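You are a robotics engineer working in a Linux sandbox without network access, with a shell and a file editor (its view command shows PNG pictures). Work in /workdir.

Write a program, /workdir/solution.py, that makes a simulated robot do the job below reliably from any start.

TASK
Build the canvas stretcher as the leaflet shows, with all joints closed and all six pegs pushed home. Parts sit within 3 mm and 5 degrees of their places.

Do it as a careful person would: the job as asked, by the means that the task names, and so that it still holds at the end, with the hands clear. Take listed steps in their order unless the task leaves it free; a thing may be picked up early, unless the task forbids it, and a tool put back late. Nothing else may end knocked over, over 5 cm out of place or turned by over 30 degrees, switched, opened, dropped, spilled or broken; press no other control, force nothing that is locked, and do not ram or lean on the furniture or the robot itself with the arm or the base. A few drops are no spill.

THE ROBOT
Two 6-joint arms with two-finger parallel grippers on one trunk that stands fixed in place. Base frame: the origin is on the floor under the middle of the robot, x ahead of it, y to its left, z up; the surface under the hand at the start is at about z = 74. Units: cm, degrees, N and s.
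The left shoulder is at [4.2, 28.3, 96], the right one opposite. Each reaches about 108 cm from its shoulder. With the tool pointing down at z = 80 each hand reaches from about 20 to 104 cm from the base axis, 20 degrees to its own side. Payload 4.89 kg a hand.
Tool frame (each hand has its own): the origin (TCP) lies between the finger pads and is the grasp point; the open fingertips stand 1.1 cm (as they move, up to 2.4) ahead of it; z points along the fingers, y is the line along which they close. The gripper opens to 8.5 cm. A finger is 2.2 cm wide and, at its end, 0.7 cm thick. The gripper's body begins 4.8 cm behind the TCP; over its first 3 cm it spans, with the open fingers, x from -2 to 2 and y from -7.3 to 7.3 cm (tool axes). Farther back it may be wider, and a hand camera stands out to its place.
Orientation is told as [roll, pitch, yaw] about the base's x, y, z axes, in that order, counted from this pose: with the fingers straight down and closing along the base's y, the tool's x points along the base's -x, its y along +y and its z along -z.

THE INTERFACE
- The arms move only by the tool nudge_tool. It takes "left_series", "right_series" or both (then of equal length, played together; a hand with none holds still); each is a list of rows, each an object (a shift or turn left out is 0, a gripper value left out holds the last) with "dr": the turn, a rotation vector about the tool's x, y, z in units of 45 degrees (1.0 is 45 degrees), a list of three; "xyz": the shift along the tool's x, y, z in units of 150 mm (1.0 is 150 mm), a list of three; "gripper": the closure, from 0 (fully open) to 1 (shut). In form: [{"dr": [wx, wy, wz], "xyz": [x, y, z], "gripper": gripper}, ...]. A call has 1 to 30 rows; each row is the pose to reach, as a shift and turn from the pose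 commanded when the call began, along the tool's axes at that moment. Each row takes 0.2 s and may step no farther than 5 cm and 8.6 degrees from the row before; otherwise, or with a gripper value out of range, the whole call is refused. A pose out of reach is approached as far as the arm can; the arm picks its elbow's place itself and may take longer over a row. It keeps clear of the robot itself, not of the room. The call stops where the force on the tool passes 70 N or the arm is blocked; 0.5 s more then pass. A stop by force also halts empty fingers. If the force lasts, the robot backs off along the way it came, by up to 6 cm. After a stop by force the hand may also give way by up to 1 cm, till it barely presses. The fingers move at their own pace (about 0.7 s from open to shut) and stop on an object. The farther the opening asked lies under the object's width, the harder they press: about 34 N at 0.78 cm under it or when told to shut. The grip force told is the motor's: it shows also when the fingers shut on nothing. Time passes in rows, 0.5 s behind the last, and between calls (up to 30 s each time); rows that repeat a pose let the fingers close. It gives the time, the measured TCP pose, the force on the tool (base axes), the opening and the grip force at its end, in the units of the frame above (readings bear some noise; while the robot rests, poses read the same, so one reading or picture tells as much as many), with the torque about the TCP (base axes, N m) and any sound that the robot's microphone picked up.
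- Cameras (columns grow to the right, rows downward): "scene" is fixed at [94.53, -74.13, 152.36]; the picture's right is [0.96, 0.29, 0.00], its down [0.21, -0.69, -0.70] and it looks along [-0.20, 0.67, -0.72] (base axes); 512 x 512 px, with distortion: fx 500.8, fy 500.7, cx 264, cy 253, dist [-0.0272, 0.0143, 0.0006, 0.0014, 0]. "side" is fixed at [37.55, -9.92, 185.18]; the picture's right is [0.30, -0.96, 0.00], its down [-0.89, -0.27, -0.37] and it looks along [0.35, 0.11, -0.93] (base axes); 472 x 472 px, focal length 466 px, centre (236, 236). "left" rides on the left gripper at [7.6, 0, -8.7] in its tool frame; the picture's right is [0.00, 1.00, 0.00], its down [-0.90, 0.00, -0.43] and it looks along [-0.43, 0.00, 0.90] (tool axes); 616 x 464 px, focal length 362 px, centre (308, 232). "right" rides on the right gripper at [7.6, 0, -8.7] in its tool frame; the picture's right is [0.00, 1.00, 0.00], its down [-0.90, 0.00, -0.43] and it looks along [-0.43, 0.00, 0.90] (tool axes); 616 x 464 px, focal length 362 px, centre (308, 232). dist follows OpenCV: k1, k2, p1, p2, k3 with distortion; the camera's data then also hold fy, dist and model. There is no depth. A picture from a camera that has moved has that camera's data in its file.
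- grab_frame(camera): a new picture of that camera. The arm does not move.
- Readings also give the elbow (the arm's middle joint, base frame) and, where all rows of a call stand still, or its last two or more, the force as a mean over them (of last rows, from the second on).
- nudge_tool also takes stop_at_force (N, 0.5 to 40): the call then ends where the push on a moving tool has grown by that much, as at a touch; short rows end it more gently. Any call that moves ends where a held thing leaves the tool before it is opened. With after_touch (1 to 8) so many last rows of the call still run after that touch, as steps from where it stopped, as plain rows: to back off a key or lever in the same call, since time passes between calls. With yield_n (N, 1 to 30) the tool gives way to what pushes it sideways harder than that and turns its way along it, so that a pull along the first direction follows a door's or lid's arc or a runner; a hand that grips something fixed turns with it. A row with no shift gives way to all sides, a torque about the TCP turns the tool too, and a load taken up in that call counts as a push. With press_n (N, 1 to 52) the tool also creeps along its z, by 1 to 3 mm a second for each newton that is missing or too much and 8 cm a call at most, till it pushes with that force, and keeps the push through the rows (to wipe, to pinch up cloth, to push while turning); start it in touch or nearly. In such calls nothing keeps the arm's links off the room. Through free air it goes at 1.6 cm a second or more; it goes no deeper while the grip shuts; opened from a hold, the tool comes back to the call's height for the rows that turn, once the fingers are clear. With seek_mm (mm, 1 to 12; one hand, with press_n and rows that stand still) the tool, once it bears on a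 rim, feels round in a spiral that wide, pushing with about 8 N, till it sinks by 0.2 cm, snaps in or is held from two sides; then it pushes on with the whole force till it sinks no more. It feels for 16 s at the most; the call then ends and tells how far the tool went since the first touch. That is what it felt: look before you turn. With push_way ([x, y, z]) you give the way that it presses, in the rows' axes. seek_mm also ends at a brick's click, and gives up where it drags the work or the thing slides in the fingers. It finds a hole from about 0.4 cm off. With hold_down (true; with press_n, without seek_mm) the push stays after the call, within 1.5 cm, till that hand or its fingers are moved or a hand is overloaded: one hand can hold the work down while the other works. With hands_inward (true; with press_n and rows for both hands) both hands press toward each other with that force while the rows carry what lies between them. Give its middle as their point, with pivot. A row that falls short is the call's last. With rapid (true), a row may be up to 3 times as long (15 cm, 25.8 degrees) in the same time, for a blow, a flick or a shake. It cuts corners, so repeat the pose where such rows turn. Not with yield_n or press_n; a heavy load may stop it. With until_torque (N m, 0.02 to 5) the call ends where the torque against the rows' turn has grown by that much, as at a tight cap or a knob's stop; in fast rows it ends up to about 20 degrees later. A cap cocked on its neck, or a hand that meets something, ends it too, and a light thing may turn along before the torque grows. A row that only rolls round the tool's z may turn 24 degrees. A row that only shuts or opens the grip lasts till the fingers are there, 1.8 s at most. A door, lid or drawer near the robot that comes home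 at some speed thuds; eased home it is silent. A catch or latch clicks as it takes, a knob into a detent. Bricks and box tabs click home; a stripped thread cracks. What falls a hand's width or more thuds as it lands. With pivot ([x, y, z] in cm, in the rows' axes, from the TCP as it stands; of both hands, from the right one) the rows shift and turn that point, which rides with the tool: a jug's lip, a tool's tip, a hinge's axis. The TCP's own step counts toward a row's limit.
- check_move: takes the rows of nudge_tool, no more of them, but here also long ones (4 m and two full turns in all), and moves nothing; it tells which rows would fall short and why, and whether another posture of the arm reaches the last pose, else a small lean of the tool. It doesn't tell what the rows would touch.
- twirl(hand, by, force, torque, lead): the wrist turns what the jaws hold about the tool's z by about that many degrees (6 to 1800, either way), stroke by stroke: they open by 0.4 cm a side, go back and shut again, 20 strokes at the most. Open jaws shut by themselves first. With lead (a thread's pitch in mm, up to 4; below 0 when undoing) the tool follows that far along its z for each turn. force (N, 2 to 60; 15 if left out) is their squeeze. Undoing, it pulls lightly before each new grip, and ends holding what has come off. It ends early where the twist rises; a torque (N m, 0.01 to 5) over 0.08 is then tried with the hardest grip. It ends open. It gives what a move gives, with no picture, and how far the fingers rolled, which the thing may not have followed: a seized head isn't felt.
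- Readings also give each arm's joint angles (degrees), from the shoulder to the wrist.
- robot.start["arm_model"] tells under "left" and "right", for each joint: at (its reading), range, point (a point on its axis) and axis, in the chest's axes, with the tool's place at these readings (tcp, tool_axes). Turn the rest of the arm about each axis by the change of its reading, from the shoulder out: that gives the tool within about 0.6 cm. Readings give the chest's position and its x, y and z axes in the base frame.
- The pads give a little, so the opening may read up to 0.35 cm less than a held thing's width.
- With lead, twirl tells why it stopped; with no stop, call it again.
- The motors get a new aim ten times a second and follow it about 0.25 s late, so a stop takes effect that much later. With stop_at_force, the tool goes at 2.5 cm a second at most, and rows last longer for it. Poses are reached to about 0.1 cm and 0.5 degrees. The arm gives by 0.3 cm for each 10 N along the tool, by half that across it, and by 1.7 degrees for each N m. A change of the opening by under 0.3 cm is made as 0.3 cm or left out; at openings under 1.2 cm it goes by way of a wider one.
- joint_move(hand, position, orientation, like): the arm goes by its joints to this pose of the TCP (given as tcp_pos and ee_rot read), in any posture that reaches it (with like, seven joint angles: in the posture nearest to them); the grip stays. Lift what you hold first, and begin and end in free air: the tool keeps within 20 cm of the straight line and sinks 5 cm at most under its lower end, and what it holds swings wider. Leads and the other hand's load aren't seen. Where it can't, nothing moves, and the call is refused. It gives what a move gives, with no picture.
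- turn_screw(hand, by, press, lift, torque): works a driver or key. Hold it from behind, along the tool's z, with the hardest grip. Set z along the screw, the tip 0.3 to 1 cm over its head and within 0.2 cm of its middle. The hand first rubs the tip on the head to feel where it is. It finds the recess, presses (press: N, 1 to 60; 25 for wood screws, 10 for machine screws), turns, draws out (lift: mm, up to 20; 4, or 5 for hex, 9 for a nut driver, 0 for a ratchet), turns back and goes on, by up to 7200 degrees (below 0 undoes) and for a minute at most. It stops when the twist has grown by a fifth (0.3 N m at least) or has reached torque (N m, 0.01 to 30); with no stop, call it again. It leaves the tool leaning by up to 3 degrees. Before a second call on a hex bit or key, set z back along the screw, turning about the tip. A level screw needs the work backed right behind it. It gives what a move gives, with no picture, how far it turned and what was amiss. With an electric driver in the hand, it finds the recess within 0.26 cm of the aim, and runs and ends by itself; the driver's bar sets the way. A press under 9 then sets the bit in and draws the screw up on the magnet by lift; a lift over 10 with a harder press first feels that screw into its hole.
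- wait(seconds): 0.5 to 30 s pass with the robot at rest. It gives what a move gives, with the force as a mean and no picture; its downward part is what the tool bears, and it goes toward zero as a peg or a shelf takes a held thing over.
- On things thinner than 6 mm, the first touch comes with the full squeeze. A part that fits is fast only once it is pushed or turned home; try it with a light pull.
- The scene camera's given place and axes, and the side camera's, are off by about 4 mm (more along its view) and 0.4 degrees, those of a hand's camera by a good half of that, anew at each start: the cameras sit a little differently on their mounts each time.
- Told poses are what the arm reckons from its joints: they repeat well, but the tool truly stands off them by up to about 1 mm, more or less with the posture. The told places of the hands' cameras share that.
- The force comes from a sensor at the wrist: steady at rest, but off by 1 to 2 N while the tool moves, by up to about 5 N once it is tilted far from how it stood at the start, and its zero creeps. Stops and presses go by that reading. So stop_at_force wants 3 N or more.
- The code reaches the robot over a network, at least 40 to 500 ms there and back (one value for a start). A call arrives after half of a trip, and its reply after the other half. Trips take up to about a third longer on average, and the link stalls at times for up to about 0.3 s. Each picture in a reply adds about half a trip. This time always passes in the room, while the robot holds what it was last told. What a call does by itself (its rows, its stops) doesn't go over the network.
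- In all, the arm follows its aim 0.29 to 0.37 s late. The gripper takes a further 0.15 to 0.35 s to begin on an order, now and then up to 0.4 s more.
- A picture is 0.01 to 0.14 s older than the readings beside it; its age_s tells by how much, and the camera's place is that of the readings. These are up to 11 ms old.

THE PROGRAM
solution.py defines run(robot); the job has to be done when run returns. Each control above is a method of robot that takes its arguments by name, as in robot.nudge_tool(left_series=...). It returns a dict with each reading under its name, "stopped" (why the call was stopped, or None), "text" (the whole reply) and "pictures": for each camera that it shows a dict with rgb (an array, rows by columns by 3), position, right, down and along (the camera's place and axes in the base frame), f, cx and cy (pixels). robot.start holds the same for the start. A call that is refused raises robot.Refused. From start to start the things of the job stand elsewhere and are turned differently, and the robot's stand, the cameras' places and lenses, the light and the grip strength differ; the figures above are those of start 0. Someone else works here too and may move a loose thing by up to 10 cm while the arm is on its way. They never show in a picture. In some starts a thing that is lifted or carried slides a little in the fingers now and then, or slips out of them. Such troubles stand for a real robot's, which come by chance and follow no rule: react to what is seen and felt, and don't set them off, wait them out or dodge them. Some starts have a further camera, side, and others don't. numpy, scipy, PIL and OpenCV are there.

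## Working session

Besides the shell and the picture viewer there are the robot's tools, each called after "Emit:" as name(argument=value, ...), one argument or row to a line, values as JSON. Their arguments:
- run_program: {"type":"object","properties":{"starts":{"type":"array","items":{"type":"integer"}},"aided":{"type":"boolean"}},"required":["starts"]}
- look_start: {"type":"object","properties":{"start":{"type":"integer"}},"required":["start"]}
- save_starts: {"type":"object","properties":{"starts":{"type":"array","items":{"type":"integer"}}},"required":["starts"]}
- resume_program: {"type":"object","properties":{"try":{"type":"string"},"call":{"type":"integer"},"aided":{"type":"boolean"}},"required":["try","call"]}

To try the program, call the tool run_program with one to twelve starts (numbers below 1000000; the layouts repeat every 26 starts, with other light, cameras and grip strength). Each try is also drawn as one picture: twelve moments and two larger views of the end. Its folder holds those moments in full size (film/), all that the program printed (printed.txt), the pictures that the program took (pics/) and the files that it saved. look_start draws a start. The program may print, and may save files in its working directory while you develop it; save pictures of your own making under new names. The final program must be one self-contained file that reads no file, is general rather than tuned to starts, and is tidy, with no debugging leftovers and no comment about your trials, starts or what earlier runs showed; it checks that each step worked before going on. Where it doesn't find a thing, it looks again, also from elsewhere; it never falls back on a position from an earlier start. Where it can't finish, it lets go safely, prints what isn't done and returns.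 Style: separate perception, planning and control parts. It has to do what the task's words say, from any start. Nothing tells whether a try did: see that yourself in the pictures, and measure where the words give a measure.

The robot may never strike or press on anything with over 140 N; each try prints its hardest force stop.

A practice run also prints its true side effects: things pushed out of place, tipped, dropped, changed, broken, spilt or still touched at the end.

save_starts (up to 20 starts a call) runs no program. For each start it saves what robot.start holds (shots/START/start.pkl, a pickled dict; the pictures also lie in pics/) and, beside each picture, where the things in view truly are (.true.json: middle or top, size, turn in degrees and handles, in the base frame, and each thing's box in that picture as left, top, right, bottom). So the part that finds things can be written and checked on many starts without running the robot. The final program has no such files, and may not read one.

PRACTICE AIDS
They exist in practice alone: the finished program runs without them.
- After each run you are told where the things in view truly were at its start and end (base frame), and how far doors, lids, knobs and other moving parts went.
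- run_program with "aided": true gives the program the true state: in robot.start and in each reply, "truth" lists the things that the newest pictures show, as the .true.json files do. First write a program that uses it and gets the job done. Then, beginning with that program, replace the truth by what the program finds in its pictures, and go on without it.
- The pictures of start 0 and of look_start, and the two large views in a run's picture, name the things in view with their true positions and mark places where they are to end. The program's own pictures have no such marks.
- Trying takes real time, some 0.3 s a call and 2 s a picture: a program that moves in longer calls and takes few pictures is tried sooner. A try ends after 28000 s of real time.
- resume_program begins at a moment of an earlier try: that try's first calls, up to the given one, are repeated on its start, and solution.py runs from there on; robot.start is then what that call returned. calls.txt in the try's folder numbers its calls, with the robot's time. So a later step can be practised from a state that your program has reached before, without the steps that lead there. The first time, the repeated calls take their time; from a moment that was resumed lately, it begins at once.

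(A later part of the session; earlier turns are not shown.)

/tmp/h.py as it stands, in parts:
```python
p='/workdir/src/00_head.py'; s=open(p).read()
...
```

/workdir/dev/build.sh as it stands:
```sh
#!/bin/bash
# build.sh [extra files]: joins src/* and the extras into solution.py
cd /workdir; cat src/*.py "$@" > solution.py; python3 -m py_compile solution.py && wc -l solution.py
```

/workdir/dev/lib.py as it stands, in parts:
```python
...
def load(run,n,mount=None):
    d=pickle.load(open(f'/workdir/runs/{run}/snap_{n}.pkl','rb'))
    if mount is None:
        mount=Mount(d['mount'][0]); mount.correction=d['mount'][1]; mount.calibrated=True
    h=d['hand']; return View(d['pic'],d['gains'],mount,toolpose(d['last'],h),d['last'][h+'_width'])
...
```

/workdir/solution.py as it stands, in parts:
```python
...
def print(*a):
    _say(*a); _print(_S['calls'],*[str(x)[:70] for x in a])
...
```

Emit:
run_program(
  starts=[5027,5031,5033],
)

```text
start 5027: the program ran to its end; ended at 1340 s after 651 calls; force stops 0; side effects: none; picture: runs/049_start5027/film.png
truly, at the start (base frame, cm): long stretcher bar middle [73.5, -7.9, 75.8], turned 69.0 degrees; short stretcher bar middle [62.1, 30.0, 75.5], turned -90.0 degrees; short stretcher bar middle [77.9, 32.1, 75.8], turned -82.0 degrees; short stretcher bar middle [92.7, 35.6, 75.8], turned 47.0 degrees; stretcher peg middle [70.0, -30.6, 76.3], turned 45.0 degrees; stretcher peg middle [89.5, -35.4, 76.3], turned -47.0 degrees; stretcher peg middle [74.3, -30.4, 76.3], turned 114.0 degrees; stretcher peg middle [90.1, -44.1, 76.3], turned -147.0 degrees; stretcher peg middle [93.6, -40.1, 76.3], turned -51.0 degrees; stretcher peg middle [66.7, -19.2, 76.3], turned 159.0 degrees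; long stretcher bar middle [79.0, 10.0, 75.8], turned -90.0 degrees; stretcher work board middle [79.0, -1.0, 75.3], turned -90.0 degrees
truly, at the end (base frame, cm): long stretcher bar middle [79.0, -31.8, 75.8], turned 90.0 degrees; short stretcher bar middle [78.9, -21.5, 75.8], turned -90.0 degrees; short stretcher bar middle [92.2, -21.4, 75.8], turned -90.0 degrees; short stretcher bar middle [65.6, -21.5, 75.8], turned -90.0 degrees; stretcher peg middle [92.3, -31.7, 76.5], turned 74.0 degrees; stretcher peg middle [78.9, -11.1, 76.5], turned -33.0 degrees; stretcher peg middle [79.0, -31.8, 76.5], turned 122.0 degrees; stretcher peg middle [92.2, -11.1, 76.5], turned -118.0 degrees; stretcher peg middle [65.6, -11.2, 76.5], turned -28.0 degrees; stretcher peg middle [65.7, -31.8, 76.5], turned 150.0 degrees; long stretcher bar middle [78.8, -11.1, 75.8], turned -90.0 degrees
628 The stretcher is built: all joints are closed and all six pegs are hom
real time 1076

start 5031: the program ran to its end; ended at 1416 s after 747 calls; force stops 0; side effects: none; picture: runs/049_start5031/film.png
truly, at the start (base frame, cm): long stretcher bar middle [85.9, -16.1, 75.8], turned 9.0 degrees; short stretcher bar middle [66.3, 32.5, 75.8], turned 100.0 degrees; short stretcher bar middle [79.3, 30.3, 75.8], turned -85.0 degrees; short stretcher bar middle [94.0, 29.0, 75.8], turned -55.0 degrees; stretcher peg middle [67.3, -40.8, 76.3], turned -143.0 degrees; stretcher peg middle [74.4, -26.1, 76.3], turned -110.0 degrees; stretcher peg middle [79.3, -21.3, 76.3], turned -69.0 degrees; stretcher peg middle [65.6, -14.1, 76.3], turned -67.0 degrees; stretcher peg middle [80.1, -34.5, 76.3], turned -10.0 degrees; stretcher peg middle [68.5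, -17.1, 76.3], turned 144.0 degrees; long stretcher bar middle [79.0, 5.0, 75.8], turned -90.0 degrees; stretcher work board middle [79.0, -6.0, 75.3], turned -90.0 degrees
truly, at the end (base frame, cm): long stretcher bar middle [79.2, -36.7, 75.8], turned 90.0 degrees; short stretcher bar middle [65.9, -26.4, 75.8], turned 90.0 degrees; short stretcher bar middle [79.2, -26.4, 75.8], turned 90.0 degrees; short stretcher bar middle [92.5, -26.3, 75.8], turned -90.0 degrees; stretcher peg middle [92.4, -16.1, 76.5], turned -115.0 degrees; stretcher peg middle [65.9, -16.0, 76.5], turned -89.0 degrees; stretcher peg middle [79.2, -16.1, 76.5], turned -60.0 degrees; stretcher peg middle [92.5, -36.6, 76.5], turned -103.0 degrees; stretcher peg middle [79.2, -36.7, 76.5], turned -39.0 degrees; stretcher peg middle [65.9, -36.7, 76.5], turned 137.0 degrees; long stretcher bar middle [79.1, -16.0, 75.8], turned -90.0 degrees
724 The stretcher is built: all joints are closed and all six pegs are hom
real time 1182

start 5033: the program ran to its end; ended at 1845 s after 881 calls; force stops 0; side effects: none; picture: runs/049_start5033/film.png
truly, at the start (base frame, cm): long stretcher bar middle [89.6, -42.1, 75.8], turned -3.0 degrees; short stretcher bar middle [70.6, 30.3, 75.8], turned -117.0 degrees; short stretcher bar middle [82.2, 27.4, 75.8], turned -95.0 degrees; short stretcher bar middle [89.0, 24.0, 75.8], turned -90.0 degrees; stretcher peg middle [68.5, -26.0, 76.3], turned 146.0 degrees; stretcher peg middle [64.5, -25.3, 76.3], turned 39.0 degrees; stretcher peg middle [79.0, -16.7, 76.3], turned -36.0 degrees; stretcher peg middle [73.4, -51.3, 74.7], turned 131.0 degrees; stretcher peg middle [69.7, -20.7, 76.3], turned 140.0 degrees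; stretcher peg middle [64.0, -36.2, 76.3], turned 95.0 degrees; long stretcher bar middle [71.5, -3.5, 75.8], turned -3.0 degrees; stretcher work board middle [79.0, -6.0, 75.3], turned -90.0 degrees
truly, at the end (base frame, cm): long stretcher bar middle [78.9, -36.7, 75.8], turned 90.0 degrees; short stretcher bar middle [65.6, -26.4, 75.8], turned -90.0 degrees; short stretcher bar middle [78.9, -26.4, 75.8], turned -90.0 degrees; short stretcher bar middle [92.2, -26.3, 75.8], turned 90.0 degrees; stretcher peg middle [65.7, -16.0, 76.5], turned 151.0 degrees; stretcher peg middle [79.0, -36.7, 76.5], turned 30.0 degrees; stretcher peg middle [92.2, -16.0, 76.5], turned -42.0 degrees; stretcher peg middle [79.0, -16.0, 76.5], turned -90.0 degrees; stretcher peg middle [65.6, -36.7, 76.5], turned 60.0 degrees; stretcher peg middle [92.2, -36.7, 76.5], turned 104.0 degrees; long stretcher bar middle [78.9, -16.0, 75.8], turned -90.0 degrees
858 The stretcher is built: all joints are closed and all six pegs are hom
real time 1470
```

```bash
cd /workdir; dev/build.sh; md5sum solution.py /tmp/final_candidate2.py; wc -l solution.py; python -m pyflakes solution.py; grep -n -i -E "open\(|pickle|truth|trace|debug|imwrite|\.save" solution.py | head; ls
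```

```text
2462 solution.py
2b8c41c8e8db6003f3a2b0875013f89d  solution.py
2b8c41c8e8db6003f3a2b0875013f89d  /tmp/final_candidate2.py
2462 solution.py
__pycache__
dev
pics
runs
shots
solution.py
src
start0
view
python3.13: No module named pyflakes
```

Emit:
run_program(
  starts=[5036,5037,5038,5039,5040,5041,5042,5043],
)

```text
start 5036: the program ran to its end; ended at 1337 s after 647 calls; force stops 0; side effects: none; picture: runs/050_start5036/film.png
truly, at the start (base frame, cm): long stretcher bar middle [79.0, -30.0, 75.8], turned -90.0 degrees; short stretcher bar middle [64.8, 24.5, 75.8], turned -94.0 degrees; short stretcher bar middle [78.8, 29.1, 75.8], turned -107.0 degrees; short stretcher bar middle [83.7, 0.6, 75.8], turned -85.0 degrees; stretcher peg middle [77.5, -13.8, 76.3], turned 107.0 degrees; stretcher peg middle [74.3, -13.3, 76.3], turned 62.0 degrees; stretcher peg middle [88.1, -39.0, 76.3], turned -156.0 degrees; stretcher peg middle [93.3, -48.3, 76.3], turned -151.0 degrees; stretcher peg middle [78.6, -49.2, 76.3], turned -84.0 degrees; stretcher peg middle [65.1, -38.1, 76.3], turned 119.0 degrees; long stretcher bar middle [90.8, -7.4, 75.8], turned 179.0 degrees; stretcher work board middle [79.0, -6.0, 75.3], turned -90.0 degrees
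truly, at the end (base frame, cm): long stretcher bar middle [79.3, -36.8, 75.8], turned -90.0 degrees; short stretcher bar middle [79.3, -26.5, 75.8], turned -90.0 degrees; short stretcher bar middle [66.0, -26.5, 75.8], turned -90.0 degrees; short stretcher bar middle [92.6, -26.5, 75.8], turned -90.0 degrees; stretcher peg middle [79.3, -36.8, 76.5], turned 90.0 degrees; stretcher peg middle [66.0, -36.8, 76.5], turned 34.0 degrees; stretcher peg middle [92.6, -36.8, 76.5], turned -135.0 degrees; stretcher peg middle [66.0, -16.2, 76.5], turned -120.0 degrees; stretcher peg middle [92.6, -16.2, 76.5], turned -61.0 degrees; stretcher peg middle [79.3, -16.2, 76.5], turned 137.0 degrees; long stretcher bar middle [79.3, -16.2, 75.8], turned 90.0 degrees
The stretcher is built: all joints are closed and all six pegs are home.

start 5037: the program ran to its end; ended at 1394 s after 721 calls; force stops 0; side effects: none; picture: runs/050_start5037/film.png
truly, at the start (base frame, cm): long stretcher bar middle [89.0, -25.0, 75.8], turned -90.0 degrees; short stretcher bar middle [79.0, 29.0, 75.8], turned -90.0 degrees; short stretcher bar middle [90.9, 32.1, 75.8], turned 101.0 degrees; short stretcher bar middle [103.1, 27.1, 75.8], turned 93.0 degrees; stretcher peg middle [75.1, -42.1, 76.3], turned -65.0 degrees; stretcher peg middle [83.1, -17.8, 76.3], turned -14.0 degrees; stretcher peg middle [91.2, -13.7, 76.3], turned 18.0 degrees; stretcher peg middle [97.1, -33.1, 76.4], turned 102.0 degrees; stretcher peg middle [85.3, -13.5, 76.3], turned 9.0 degrees; stretcher peg middle [73.5, -33.8, 76.3], turned -78.0 degrees; long stretcher bar middle [88.7, -0.7, 75.8], turned 58.0 degrees
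truly, at the end (base frame, cm): long stretcher bar middle [89.1, -31.8, 75.8], turned -90.0 degrees; short stretcher bar middle [89.1, -21.5, 75.8], turned -90.0 degrees; short stretcher bar middle [75.8, -21.5, 75.8], turned 90.0 degrees; short stretcher bar middle [102.3, -21.5, 75.8], turned 90.0 degrees; stretcher peg middle [75.8, -11.2, 76.5], turned -40.0 degrees; stretcher peg middle [102.4, -11.2, 76.5], turned 0.0 degrees; stretcher peg middle [102.4, -31.8, 76.5], turned 15.0 degrees; stretcher peg middle [75.8, -31.8, 76.5], turned 115.0 degrees; stretcher peg middle [89.1, -11.2, 76.5], turned 4.0 degrees; stretcher peg middle [89.1, -31.8, 76.5], turned -60.0 degrees; long stretcher bar middle [89.1, -11.2, 75.8], turned 90.0 degrees
The stretcher is built: all joints are closed and all six pegs are home.

start 5038: the program ran to its end; ended at 1702 s after 850 calls; force stops 0; side effects: none; picture: runs/050_start5038/film.png
truly, at the start (base frame, cm): long stretcher bar middle [79.0, -25.0, 75.8], turned -90.0 degrees; short stretcher bar middle [63.4, 15.2, 75.8], turned 93.0 degrees; short stretcher bar middle [78.7, 38.7, 75.8], turned 89.0 degrees; short stretcher bar middle [93.5, 33.2, 75.8], turned -37.0 degrees; stretcher peg middle [68.9, -18.1, 76.3], turned -123.0 degrees; stretcher peg middle [78.1, -30.2, 76.3], turned -64.0 degrees; stretcher peg middle [68.3, -14.2, 76.3], turned 130.0 degrees; stretcher peg middle [81.1, -44.4, 76.3], turned 72.0 degrees; stretcher peg middle [69.3, -32.3, 76.3], turned 21.0 degrees; stretcher peg middle [94.4, -33.2, 76.3], turned -108.0 degrees; long stretcher bar middle [86.9, -2.2, 75.8], turned -163.0 degrees; stretcher work board middle [79.0, -1.0, 75.3], turned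 -90.0 degrees
truly, at the end (base frame, cm): long stretcher bar middle [79.0, -31.7, 75.8], turned -90.0 degrees; short stretcher bar middle [92.2, -21.4, 75.8], turned 90.0 degrees; short stretcher bar middle [65.6, -21.4, 75.8], turned 90.0 degrees; short stretcher bar middle [78.9, -21.4, 75.8], turned -90.0 degrees; stretcher peg middle [78.9, -31.7, 76.5], turned -150.0 degrees; stretcher peg middle [65.6, -11.0, 76.5], turned -43.0 degrees; stretcher peg middle [78.8, -11.0, 76.5], turned 153.0 degrees; stretcher peg middle [92.2, -11.1, 76.5], turned 90.0 degrees; stretcher peg middle [92.2, -31.7, 76.5], turned 17.0 degrees; stretcher peg middle [65.6, -31.7, 76.5], turned -112.0 degrees; long stretcher bar middle [78.9, -11.0, 75.8], turned 90.0 degrees
Looking again: the left hand lost what it held
Looking again: the right hand lost what it held
Looking again: the right hand lost what it held
The stretcher is built: all joints are closed and all six pegs are home.

start 5039: the program ran to its end; ended at 1712 s after 921 calls; force stops 0; side effects: none; picture: runs/050_start5039/film.png
truly, at the start (base frame, cm): long stretcher bar middle [84.0, -25.0, 75.8], turned -90.0 degrees; short stretcher bar middle [77.0, 26.3, 75.8], turned 89.0 degrees; short stretcher bar middle [83.7, 36.0, 75.8], turned 92.0 degrees; short stretcher bar middle [94.0, 29.0, 75.8], turned -90.0 degrees; stretcher peg middle [85.8, -14.9, 76.3], turned 9.0 degrees; stretcher peg middle [69.6, -20.0, 76.3], turned 171.0 degrees; stretcher peg middle [70.5, -10.9, 76.3], turned -158.0 degrees; stretcher peg middle [72.4, -15.1, 76.3], turned -27.0 degrees; stretcher peg middle [72.0, -41.8, 76.3], turned 93.0 degrees; stretcher peg middle [75.4, -17.7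, 76.3], turned -98.0 degrees; long stretcher bar middle [88.3, 0.0, 75.8], turned 49.0 degrees; stretcher work board middle [84.0, -1.0, 75.3], turned -90.0 degrees
truly, at the end (base frame, cm): long stretcher bar middle [84.4, -31.8, 75.8], turned -90.0 degrees; short stretcher bar middle [97.6, -21.4, 75.8], turned 90.0 degrees; short stretcher bar middle [71.0, -21.5, 75.8], turned 90.0 degrees; short stretcher bar middle [84.3, -21.5, 75.8], turned -90.0 degrees; stretcher peg middle [70.9, -11.2, 76.5], turned 17.0 degrees; stretcher peg middle [84.4, -31.8, 76.5], turned -119.0 degrees; stretcher peg middle [97.5, -11.0, 76.5], turned -151.0 degrees; stretcher peg middle [71.0, -31.8, 76.5], turned -30.0 degrees; stretcher peg middle [84.2, -11.2, 76.5], turned 0.0 degrees; stretcher peg middle [97.6, -31.7, 76.5], turned -121.0 degrees; long stretcher bar middle [84.2, -11.1, 75.8], turned 90.0 degrees
Looking again: the right hand lost what it held
Looking again: the left hand lost what it held
Looking again: the right hand lost what it held
The stretcher is built: all joints are closed and all six pegs are home.

start 5040: the program ran to its end; ended at 1450 s after 746 calls; force stops 0; side effects: none; picture: runs/050_start5040/film.png
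truly, at the start (base frame, cm): long stretcher bar middle [81.4, -1.2, 75.8], turned -95.0 degrees; short stretcher bar middle [67.8, 38.4, 75.8], turned 81.0 degrees; short stretcher bar middle [74.9, 31.0, 75.8], turned 87.0 degrees; short stretcher bar middle [89.1, 36.5, 75.8], turned -114.0 degrees; stretcher peg middle [76.9, -13.6, 76.3], turned 2.0 degrees; stretcher peg middle [78.4, -19.2, 76.3], turned -135.0 degrees; stretcher peg middle [73.3, -15.8, 76.3], turned 99.0 degrees; stretcher peg middle [79.6, -44.9, 76.3], turned 44.0 degrees; stretcher peg middle [85.9, -19.0, 76.3], turned 62.0 degrees; stretcher peg middle [93.0, -21.5, 76.3], turned 152.0 degrees; long stretcher bar middle [79.0, 10.0, 75.8], turned -90.0 degrees; stretcher work board middle [79.0, -1.0, 75.3], turned -90.0 degrees
truly, at the end (base frame, cm): long stretcher bar middle [78.9, -31.8, 75.8], turned -90.0 degrees; short stretcher bar middle [65.6, -21.5, 75.8], turned 90.0 degrees; short stretcher bar middle [92.2, -21.5, 75.8], turned 90.0 degrees; short stretcher bar middle [78.9, -21.5, 75.8], turned 90.0 degrees; stretcher peg middle [79.0, -11.2, 76.5], turned 3.0 degrees; stretcher peg middle [65.7, -11.2, 76.5], turned -119.0 degrees; stretcher peg middle [92.2, -31.8, 76.5], turned 91.0 degrees; stretcher peg middle [92.3, -11.2, 76.5], turned 75.0 degrees; stretcher peg middle [65.6, -31.8, 76.5], turned 44.0 degrees; stretcher peg middle [78.9, -31.8, 76.5], turned 138.0 degrees; long stretcher bar middle [79.0, -11.2, 75.8], turned -90.0 degrees
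Looking again: the right hand lost what it held
Looking again: the right hand lost what it held
Looking again: the right hand lost what it held
The stretcher is built: all joints are closed and all six pegs are home.

start 5041: the program ran to its end; ended at 1451 s after 778 calls; force stops 0; side effects: none; picture: runs/050_start5041/film.png
truly, at the start (base frame, cm): long stretcher bar middle [79.0, -25.0, 75.8], turned -90.0 degrees; short stretcher bar middle [65.2, 31.9, 75.8], turned 70.0 degrees; short stretcher bar middle [79.1, 23.8, 75.8], turned 80.0 degrees; short stretcher bar middle [90.8, 37.5, 75.8], turned -98.0 degrees; stretcher peg middle [62.1, -18.8, 75.4], turned -178.0 degrees; stretcher peg middle [87.9, -9.8, 76.3], turned 21.0 degrees; stretcher peg middle [73.7, -11.0, 76.3], turned -66.0 degrees; stretcher peg middle [81.7, -28.9, 76.3], turned 22.0 degrees; stretcher peg middle [78.9, -19.4, 76.3], turned -176.0 degrees; stretcher peg middle [87.9, -29.1, 76.3], turned -164.0 degrees; long stretcher bar middle [81.0, 4.1, 75.8], turned -98.0 degrees; stretcher work board middle [79.0, -1.0, 75.3], turned -90.0 degrees
truly, at the end (base frame, cm): long stretcher bar middle [79.1, -31.8, 75.8], turned -90.0 degrees; short stretcher bar middle [79.1, -21.5, 75.8], turned 90.0 degrees; short stretcher bar middle [92.4, -21.5, 75.8], turned 90.0 degrees; short stretcher bar middle [65.7, -21.5, 75.8], turned -90.0 degrees; stretcher peg middle [65.7, -11.1, 76.5], turned 180.0 degrees; stretcher peg middle [92.3, -31.8, 76.5], turned 12.0 degrees; stretcher peg middle [92.3, -11.2, 76.5], turned -71.0 degrees; stretcher peg middle [79.1, -31.8, 76.5], turned -60.0 degrees; stretcher peg middle [79.0, -11.2, 76.5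], turned -160.0 degrees; stretcher peg middle [65.8, -31.8, 76.5], turned -163.0 degrees; long stretcher bar middle [79.0, -11.1, 75.8], turned -90.0 degrees
Looking again: the fingers met something on their way to a short bar
The stretcher is built: all joints are closed and all six pegs are home.

start 5042: the program ran to its end; ended at 1289 s after 605 calls; force stops 0; side effects: none; picture: runs/050_start5042/film.png
truly, at the start (base frame, cm): long stretcher bar middle [81.3, -33.0, 75.8], turned -96.0 degrees; short stretcher bar middle [66.9, 29.7, 75.8], turned -52.0 degrees; short stretcher bar middle [79.0, 24.0, 75.8], turned -90.0 degrees; short stretcher bar middle [89.5, 7.5, 75.8], turned -77.0 degrees; stretcher peg middle [80.1, -15.8, 76.3], turned -112.0 degrees; stretcher peg middle [78.3, -48.4, 76.3], turned 166.0 degrees; stretcher peg middle [91.1, -20.0, 76.3], turned -129.0 degrees; stretcher peg middle [89.3, -46.4, 76.3], turned 93.0 degrees; stretcher peg middle [95.9, -42.5, 75.4], turned -145.0 degrees; stretcher peg middle [70.1, -48.6, 76.3], turned 148.0 degrees; long stretcher bar middle [70.8, -6.1, 75.8], turned -9.0 degrees
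truly, at the end (base frame, cm): long stretcher bar middle [79.1, -36.8, 75.8], turned -90.0 degrees; short stretcher bar middle [65.8, -26.5, 75.8], turned -90.0 degrees; short stretcher bar middle [79.1, -26.5, 75.8], turned -90.0 degrees; short stretcher bar middle [92.4, -26.5, 75.8], turned -90.0 degrees; stretcher peg middle [79.1, -36.8, 76.5], turned -137.0 degrees; stretcher peg middle [79.1, -16.2, 76.5], turned -164.0 degrees; stretcher peg middle [65.8, -36.8, 76.5], turned -151.0 degrees; stretcher peg middle [92.3, -36.8, 76.5], turned 89.0 degrees; stretcher peg middle [92.4, -16.2, 76.5], turned -137.0 degrees; stretcher peg middle [65.8, -16.2, 76.5], turned 178.0 degrees; long stretcher bar middle [79.1, -16.2, 75.8], turned -90.0 degrees
The stretcher is built: all joints are closed and all six pegs are home.

start 5043: the program ran to its end; ended at 1296 s after 670 calls; force stops 0; side effects: none; picture: runs/050_start5043/film.png
truly, at the start (base frame, cm): long stretcher bar middle [89.4, -40.7, 75.8], turned 166.0 degrees; short stretcher bar middle [65.9, 37.7, 75.8], turned 96.0 degrees; short stretcher bar middle [79.0, 29.0, 75.8], turned -90.0 degrees; short stretcher bar middle [89.5, 33.6, 75.8], turned -78.0 degrees; stretcher peg middle [72.2, -45.7, 75.4], turned -97.0 degrees; stretcher peg middle [69.0, -33.6, 76.3], turned 119.0 degrees; stretcher peg middle [90.2, -12.1, 76.3], turned 154.0 degrees; stretcher peg middle [67.8, -24.8, 76.3], turned 34.0 degrees; stretcher peg middle [70.9, -29.4, 76.3], turned 115.0 degrees; stretcher peg middle [70.0, -41.8, 76.3], turned 119.0 degrees; long stretcher bar middle [76.0, -6.9, 75.8], turned 31.0 degrees; stretcher work board middle [79.0, -1.0, 75.3], turned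 -90.0 degrees
truly, at the end (base frame, cm): long stretcher bar middle [79.1, -31.8, 75.8], turned 90.0 degrees; short stretcher bar middle [65.7, -21.5, 75.8], turned 90.0 degrees; short stretcher bar middle [92.3, -21.5, 75.8], turned -90.0 degrees; short stretcher bar middle [79.0, -21.5, 75.8], turned -90.0 degrees; stretcher peg middle [92.4, -11.2, 76.5], turned -92.0 degrees; stretcher peg middle [92.4, -31.8, 76.5], turned 104.0 degrees; stretcher peg middle [65.7, -11.2, 76.5], turned -166.0 degrees; stretcher peg middle [65.8, -31.9, 76.5], turned 26.0 degrees; stretcher peg middle [79.1, -31.8, 76.5], turned 103.0 degrees; stretcher peg middle [79.0, -11.2, 76.5], turned 150.0 degrees; long stretcher bar middle [79.0, -11.2, 75.8], turned 90.0 degrees
Looking again: the right hand lost what it held
The stretcher is built: all joints are closed and all six pegs are home.
```

View /workdir/runs/050_start5039/film.png

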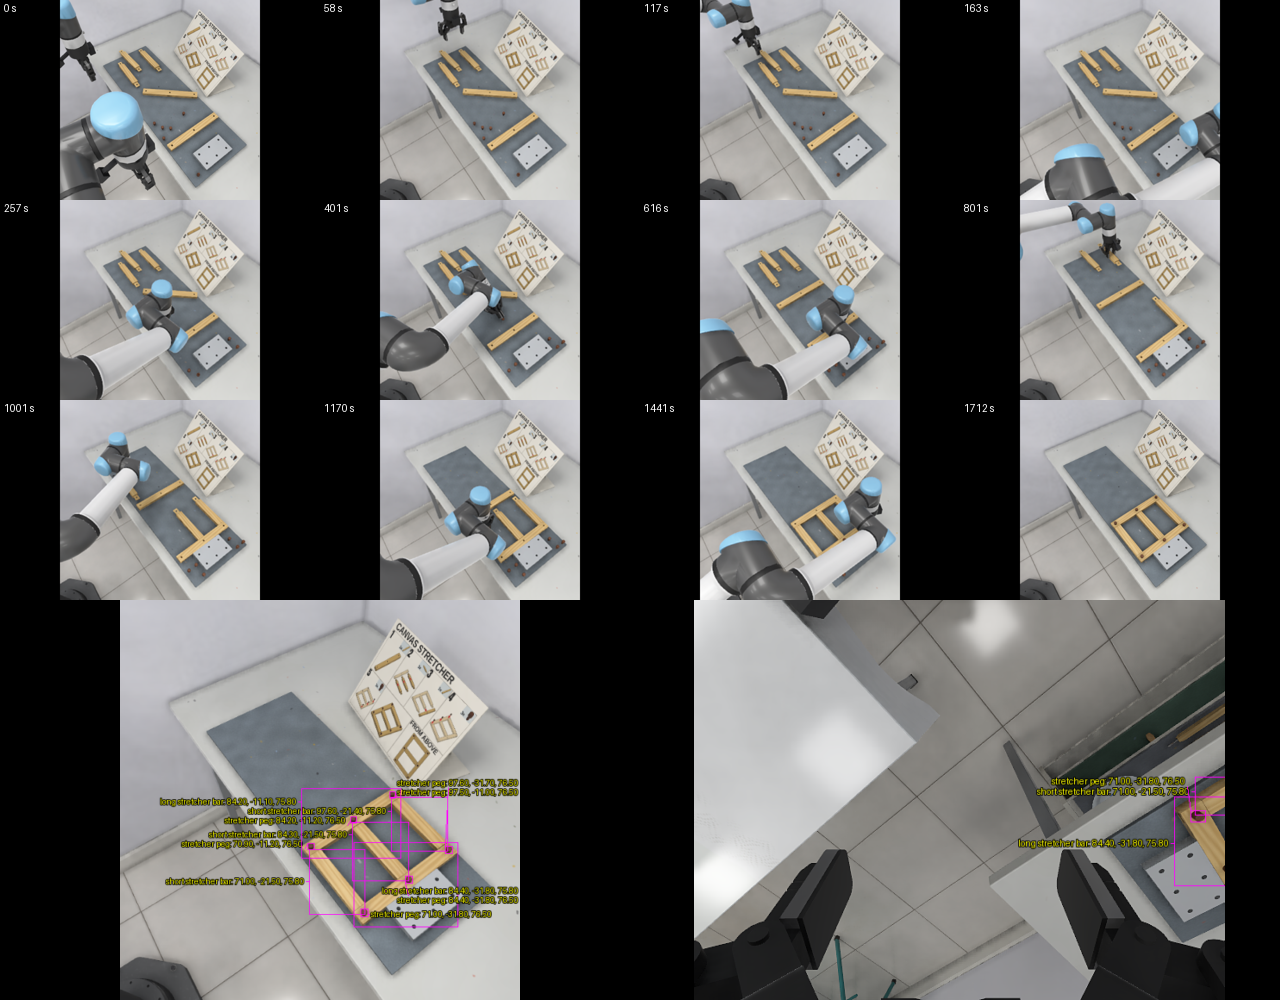

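```bash
cd /workdir; ls runs/050_start5039 runs/050_start5039/film; ls shots | head -40; ls shots/$(ls shots | head -1)/pics; python - <<'E'
import json,glob
f=sorted(glob.glob('shots/*/pics/*scene*.true.json'))[0]
print(f); print(json.dumps(json.load(open(f)))[:3500])
E
sed -n 1,60p solution.py
```

```text
runs/050_start5039:
calls.txt
film
film.png
pics
printed.txt
solution.py

runs/050_start5039/film:
00_0s.png
01_58s.png
02_117s.png
03_163s.png
04_257s.png
05_401s.png
06_616s.png
07_801s.png
08_1001s.png
09_1170s.png
10_1441s.png
11_1712s.png
0
1
10
11
12
126
129
13
14
15
16
17
18
19
2
20
21
22
23
24
25
3
4
5
5012
6
7
8
9
000_left.json
000_left.png
000_left.true.json
000_right.json
000_right.png
000_right.true.json
000_scene.json
000_scene.png
000_scene.true.json
000_side.json
000_side.png
000_side.true.json
shots/0/pics/000_scene.true.json
{"time_s": 0.0, "things": [{"name": "long stretcher bar", "centre": [91.5, -13.0, 75.8], "size": [3.4, 30.0, 1.8], "yaw": -177.0, "tilt": 0, "foot_top_z": [74.9, 76.7], "box": [318, 250, 355, 381]}, {"name": "short stretcher bar", "centre": [65.7, 26.9, 75.8], "size": [23.5, 3.4, 1.8], "yaw": -91.0, "tilt": 0, "foot_top_z": [74.9, 76.7], "box": [247, 142, 283, 197]}, {"name": "short stretcher bar", "centre": [75.7, 31.1, 75.8], "size": [23.5, 3.4, 1.8], "yaw": 100.0, "tilt": 0, "foot_top_z": [74.9, 76.7], "box": [299, 139, 316, 195]}, {"name": "short stretcher bar", "centre": [87.4, 37.8, 75.8], "size": [23.5, 3.4, 1.8], "yaw": 65.0, "tilt": 0, "foot_top_z": [74.9, 76.7], "box": [328, 137, 384, 181]}, {"name": "stretcher peg", "centre": [69.7, -9.9, 76.3], "size": [1.4, 1.4, 2.8], "yaw": -97.0, "tilt": 0, "foot_top_z": [74.9, 77.7], "box": [232, 266, 239, 278]}, {"name": "stretcher peg", "centre": [86.6, -28.0, 76.3], "size": [1.4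, 1.4, 2.8], "yaw": 125.0, "tilt": 0, "foot_top_z": [74.9, 77.7], "box": [291, 360, 299, 372]}, {"name": "stretcher peg", "centre": [81.7, -31.9, 76.3], "size": [1.4, 1.4, 2.8], "yaw": -161.0, "tilt": 0, "foot_top_z": [74.9, 77.7], "box": [257, 372, 266, 385]}, {"name": "stretcher peg", "centre": [92.7, -39.4, 76.3], "size": [1.4, 1.4, 2.8], "yaw": -17.0, "tilt": 0, "foot_top_z": [74.9, 77.7], "box": [311, 430, 321, 444]}, {"name": "stretcher peg", "centre": [64.1, -18.9, 76.3], "size": [1.4, 1.4, 2.8], "yaw": -145.0, "tilt": 0, "foot_top_z": [74.9, 77.7], "box": [189, 293, 197, 305]}, {"name": "stretcher peg", "centre": [86.9, -43.7, 76.3], "size": [1.4, 1.4, 2.8], "yaw": 158.0, "tilt": 0, "foot_top_z": [74.9, 77.7], "box": [268, 446, 278, 459]}, {"name": "long stretcher bar", "centre": [80.4, -10.1, 75.8], "size": [3.4, 30.0, 1.8], "yaw": -179.0, "tilt": 0, "foot_top_z": [74.9, 76.7], "box": [257, 232, 310, 351]}, {"name": "stretcher work board", "centre": [79.0, -1.0, 75.3], "size": [88.0, 32.0, 2.6], "yaw": -90.0, "tilt": 0, "foot_top_z": [74.0, 76.6], "box": [129, 136, 388, 483]}]}
"""Builds the canvas stretcher: two long bars, three short bars, six pegs.

The hand cameras find the peg rack, the bars and the pegs. The pegs are stood aside, the first long
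bar is laid against the rack as a backstop, the short bars and the second long bar are pushed on,
and the pegs are set and pressed home. Each step is checked by sight or touch; after any trouble
the board is surveyed anew and the work goes on from what is seen.

Lengths are in cm, angles in degrees, forces in N. A pose is a 4 x 4 matrix in the base frame.
"""
import contextlib
import functools
import itertools
from collections import namedtuple

import cv2
import numpy as np
from scipy import ndimage
from scipy.spatial import ConvexHull
from scipy.spatial.transform import Rotation

# ======================================================================================
# Geometry and the sizes of things
# ======================================================================================

UP = np.array([0.0, 0.0, 1.0])
TOOL_DOWN = np.diag([-1.0, 1.0, -1.0])

TABLE_Z = 74.0
BOARD_LENGTH, BOARD_WIDTH, BOARD_THICK = 88.0, 32.0, 0.9
BAR_WIDTH, BAR_THICK = 3.4, 1.8
BOARD_Z = TABLE_Z + BOARD_THICK
BAR_Z, RACK_Z, RACK_OFFSET = BOARD_Z + BAR_THICK / 2, BOARD_Z + 1.7, 37.0
MORTISE_PITCH = 13.3
SHOULDER, TENON_HOLE, TENON_TIP = 8.6, 10.3, 11.75
ENTRY = TENON_TIP - SHOULDER
PEG_LENGTH, PEG_HEAD, PEG_RADIUS, SHANK_RADIUS = 2.8, 1.2, 0.7, 0.39


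def unit(v):
    v = np.asarray(v, float)
    return v / np.maximum(np.linalg.norm(v, axis=-1, keepdims=True), 1e-12)


def cross(a, b):
    return np.array([a[1] * b[2] - a[2] * b[1], a[2] * b[0] - a[0] * b[2], a[0] * b[1] - a[1] * b[0]])


def turn(axis, degrees):
    return Rotation.from_rotvec(unit(axis) * np.radians(degrees)).as_matrix()


def make_pose(place=(0, 0, 0), axes=None):
    pose = np.eye(4)
    pose[:3, 3] = place
    if axes is not None:
        pose[:3, :3] = axes
    return pose


def flat_pose(x, y, z, yaw=0.0):
```

View /workdir/start0/pics/000_scene.png

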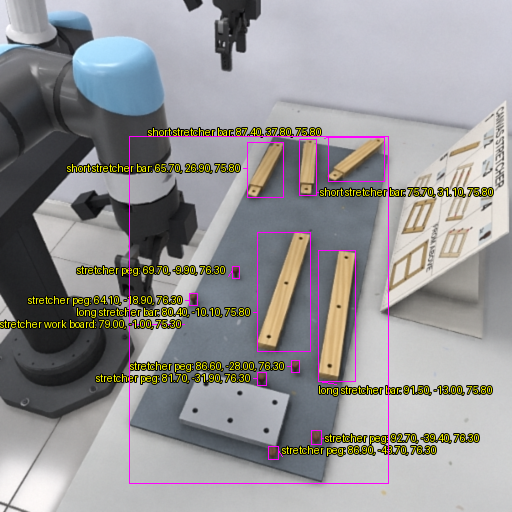

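```bash
cd /workdir; cat > /tmp/chk.py <<'E'
import numpy as np
R={
5036:dict(L=[(79.3,-36.8,-90),(79.3,-16.2,90)],S=[(79.3,-26.5),(66.0,-26.5),(92.6,-26.5)],P=[(79.3,-36.8),(66.0,-36.8),(92.6,-36.8),(66.0,-16.2),(92.6,-16.2),(79.3,-16.2)]),
5037:dict(L=[(89.1,-31.8,-90),(89.1,-11.2,90)],S=[(89.1,-21.5),(75.8,-21.5),(102.3,-21.5)],P=[(75.8,-11.2),(102.4,-11.2),(102.4,-31.8),(75.8,-31.8),(89.1,-11.2),(89.1,-31.8)]),
5038:dict(L=[(79.0,-31.7,-90),(78.9,-11.0,90)],S=[(92.2,-21.4),(65.6,-21.4),(78.9,-21.4)],P=[(78.9,-31.7),(65.6,-11.0),(78.8,-11.0),(92.2,-11.1),(92.2,-31.7),(65.6,-31.7)]),
5039:dict(L=[(84.4,-31.8,-90),(84.2,-11.1,90)],S=[(97.6,-21.4),(71.0,-21.5),(84.3,-21.5)],P=[(70.9,-11.2),(84.4,-31.8),(97.5,-11.0),(71.0,-31.8),(84.2,-11.2),(97.6,-31.7)]),
5040:dict(L=[(78.9,-31.8,-90),(79.0,-11.2,-90)],S=[(65.6,-21.5),(92.2,-21.5),(78.9,-21.5)],P=[(79.0,-11.2),(65.7,-11.2),(92.2,-31.8),(92.3,-11.2),(65.6,-31.8),(78.9,-31.8)]),
5041:dict(L=[(79.1,-31.8,-90),(79.0,-11.1,-90)],S=[(79.1,-21.5),(92.4,-21.5),(65.7,-21.5)],P=[(65.7,-11.1),(92.3,-31.8),(92.3,-11.2),(79.1,-31.8),(79.0,-11.2),(65.8,-31.8)]),
5042:dict(L=[(79.1,-36.8,-90),(79.1,-16.2,-90)],S=[(65.8,-26.5),(79.1,-26.5),(92.4,-26.5)],P=[(79.1,-36.8),(79.1,-16.2),(65.8,-36.8),(92.3,-36.8),(92.4,-16.2),(65.8,-16.2)]),
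5043:dict(L=[(79.1,-31.8,90),(79.0,-11.2,90)],S=[(65.7,-21.5),(92.3,-21.5),(79.0,-21.5)],P=[(92.4,-11.2),(92.4,-31.8),(65.7,-11.2),(65.8,-31.9),(79.1,-31.8),(79.0,-11.2)]),
}
for s,r in R.items():
    o=np.array(r['L'][0][:2])
    nS=[o+(k*13.3,10.3) for k in(-1,0,1)]; nP=[o+(k*13.3,j*20.6) for k in(-1,0,1) for j in(0,1)]
    e=lambda pts,nom:max(min(np.linalg.norm(np.array(p[:2])-n) for p in pts) for n in nom)
    print(s,'worst mm from place, counted from the first long bar: long %.1f short %.1f peg %.1f'%(10*e(r['L'][1:],[o+(0,20.6)]),10*e(r['S'],nS),10*e(r['P'],nP)))
E
python /tmp/chk.py
python - <<'E'
from PIL import Image
import glob
ims=[Image.open(sorted(glob.glob(f'/workdir/runs/050_start{s}/film/*.png'))[-1]).convert('RGB').resize((400,400)) for s in range(5036,5044)]
W=Image.new('RGB',(1600,800))
for i,m in enumerate(ims): W.paste(m,(400*(i%4),400*(i//4)))
W.save('/workdir/view/ends_050.png')
E
md5sum solution.py runs/050_start5043/solution.py; for r in runs/04[78]_* runs/050_*; do echo "$r $(grep -c 'lost what it held' $r/printed.txt) $(tail -1 $r/printed.txt | cut -c1-30)"; done
```

```text
5036 worst mm from place, counted from the first long bar: long 0.0 short 0.0 peg 0.0
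5037 worst mm from place, counted from the first long bar: long 0.0 short 1.0 peg 0.0
5038 worst mm from place, counted from the first long bar: long 1.4 short 1.0 peg 2.2
5039 worst mm from place, counted from the first long bar: long 2.2 short 1.4 peg 2.8
5040 worst mm from place, counted from the first long bar: long 1.0 short 0.0 peg 1.0
5041 worst mm from place, counted from the first long bar: long 1.4 short 1.0 peg 1.4
5042 worst mm from place, counted from the first long bar: long 0.0 short 0.0 peg 1.0
5043 worst mm from place, counted from the first long bar: long 1.0 short 1.0 peg 1.0
2b8c41c8e8db6003f3a2b0875013f89d  solution.py
2b8c41c8e8db6003f3a2b0875013f89d  runs/050_start5043/solution.py
runs/047_start5018 0 The stretcher is built: all jo
runs/047_start5019 1 The stretcher is built: all jo
runs/047_start5020 4 The stretcher is built: all jo
runs/047_start5021 0 The stretcher is built: all jo
runs/047_start5022 0 The stretcher is built: all jo
runs/047_start5023 1 The stretcher is built: all jo
runs/047_start5024 0 The stretcher is built: all jo
runs/047_start5025 2 The stretcher is built: all jo
runs/047_start5026 0 The stretcher is built: all jo
runs/048_start5027 0 The stretcher is built: all jo
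runs/048_start5028 0 The stretcher is built: all jo
runs/048_start5029 0 The stretcher is built: all jo
runs/048_start5030 2 The stretcher is built: all jo
runs/048_start5031 0 The stretcher is built: all jo
runs/048_start5032 0 The stretcher is built: all jo
runs/048_start5033 0 The stretcher is built: all jo
runs/048_start5034 0 The stretcher is built: all jo
runs/048_start5035 2 The stretcher is built: all jo
runs/050_start5036 0 The stretcher is built: all jo
runs/050_start5037 0 The stretcher is built: all jo
runs/050_start5038 3 The stretcher is built: all jo
runs/050_start5039 3 The stretcher is built: all jo
runs/050_start5040 3 The stretcher is built: all jo
runs/050_start5041 0 The stretcher is built: all jo
runs/050_start5042 0 The stretcher is built: all jo
runs/050_start5043 1 The stretcher is built: all jo
```

View /workdir/view/ends_050.png

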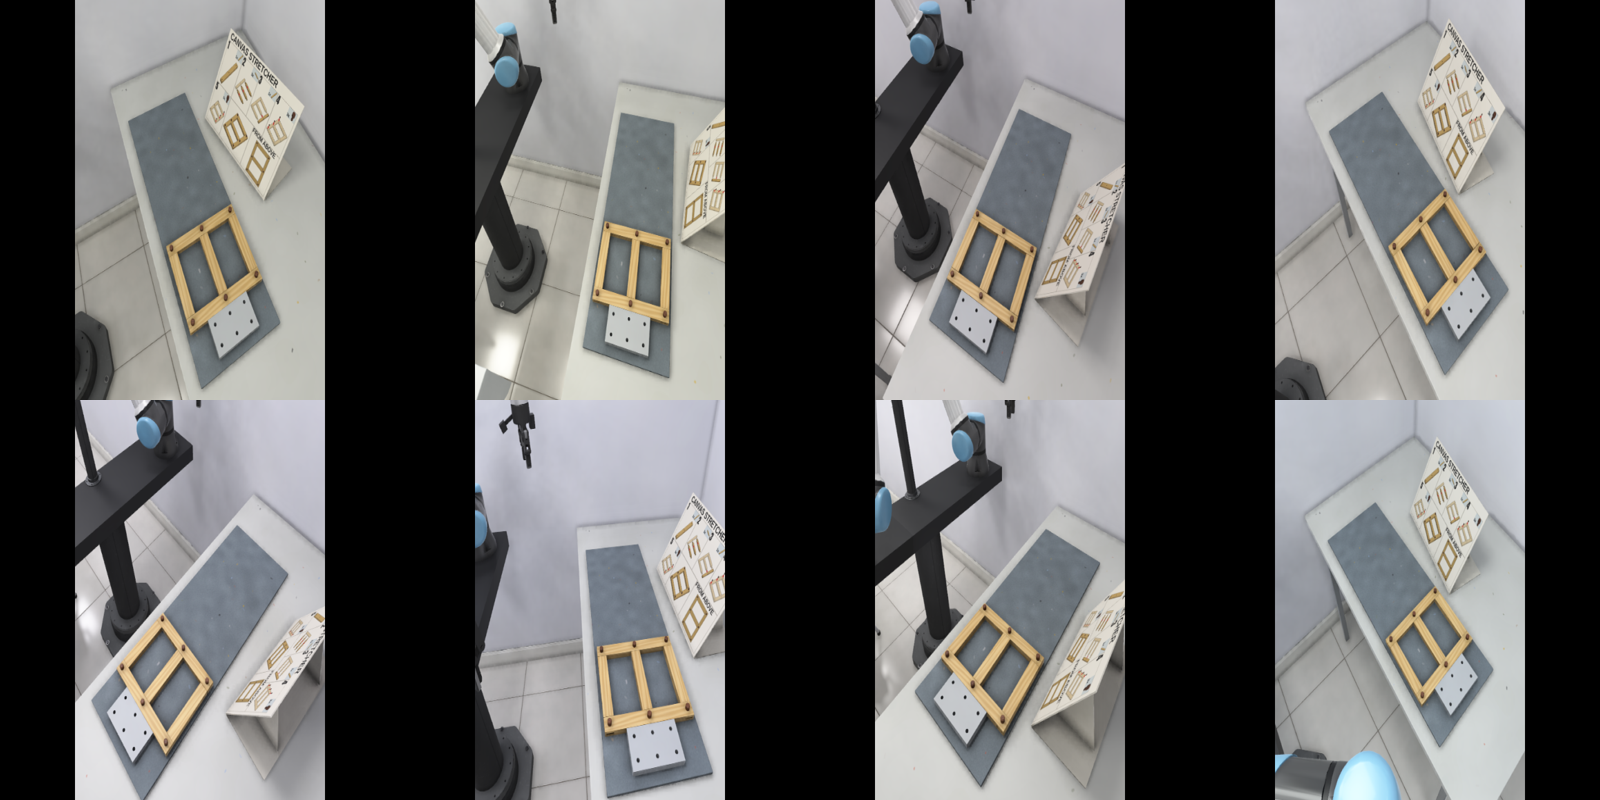

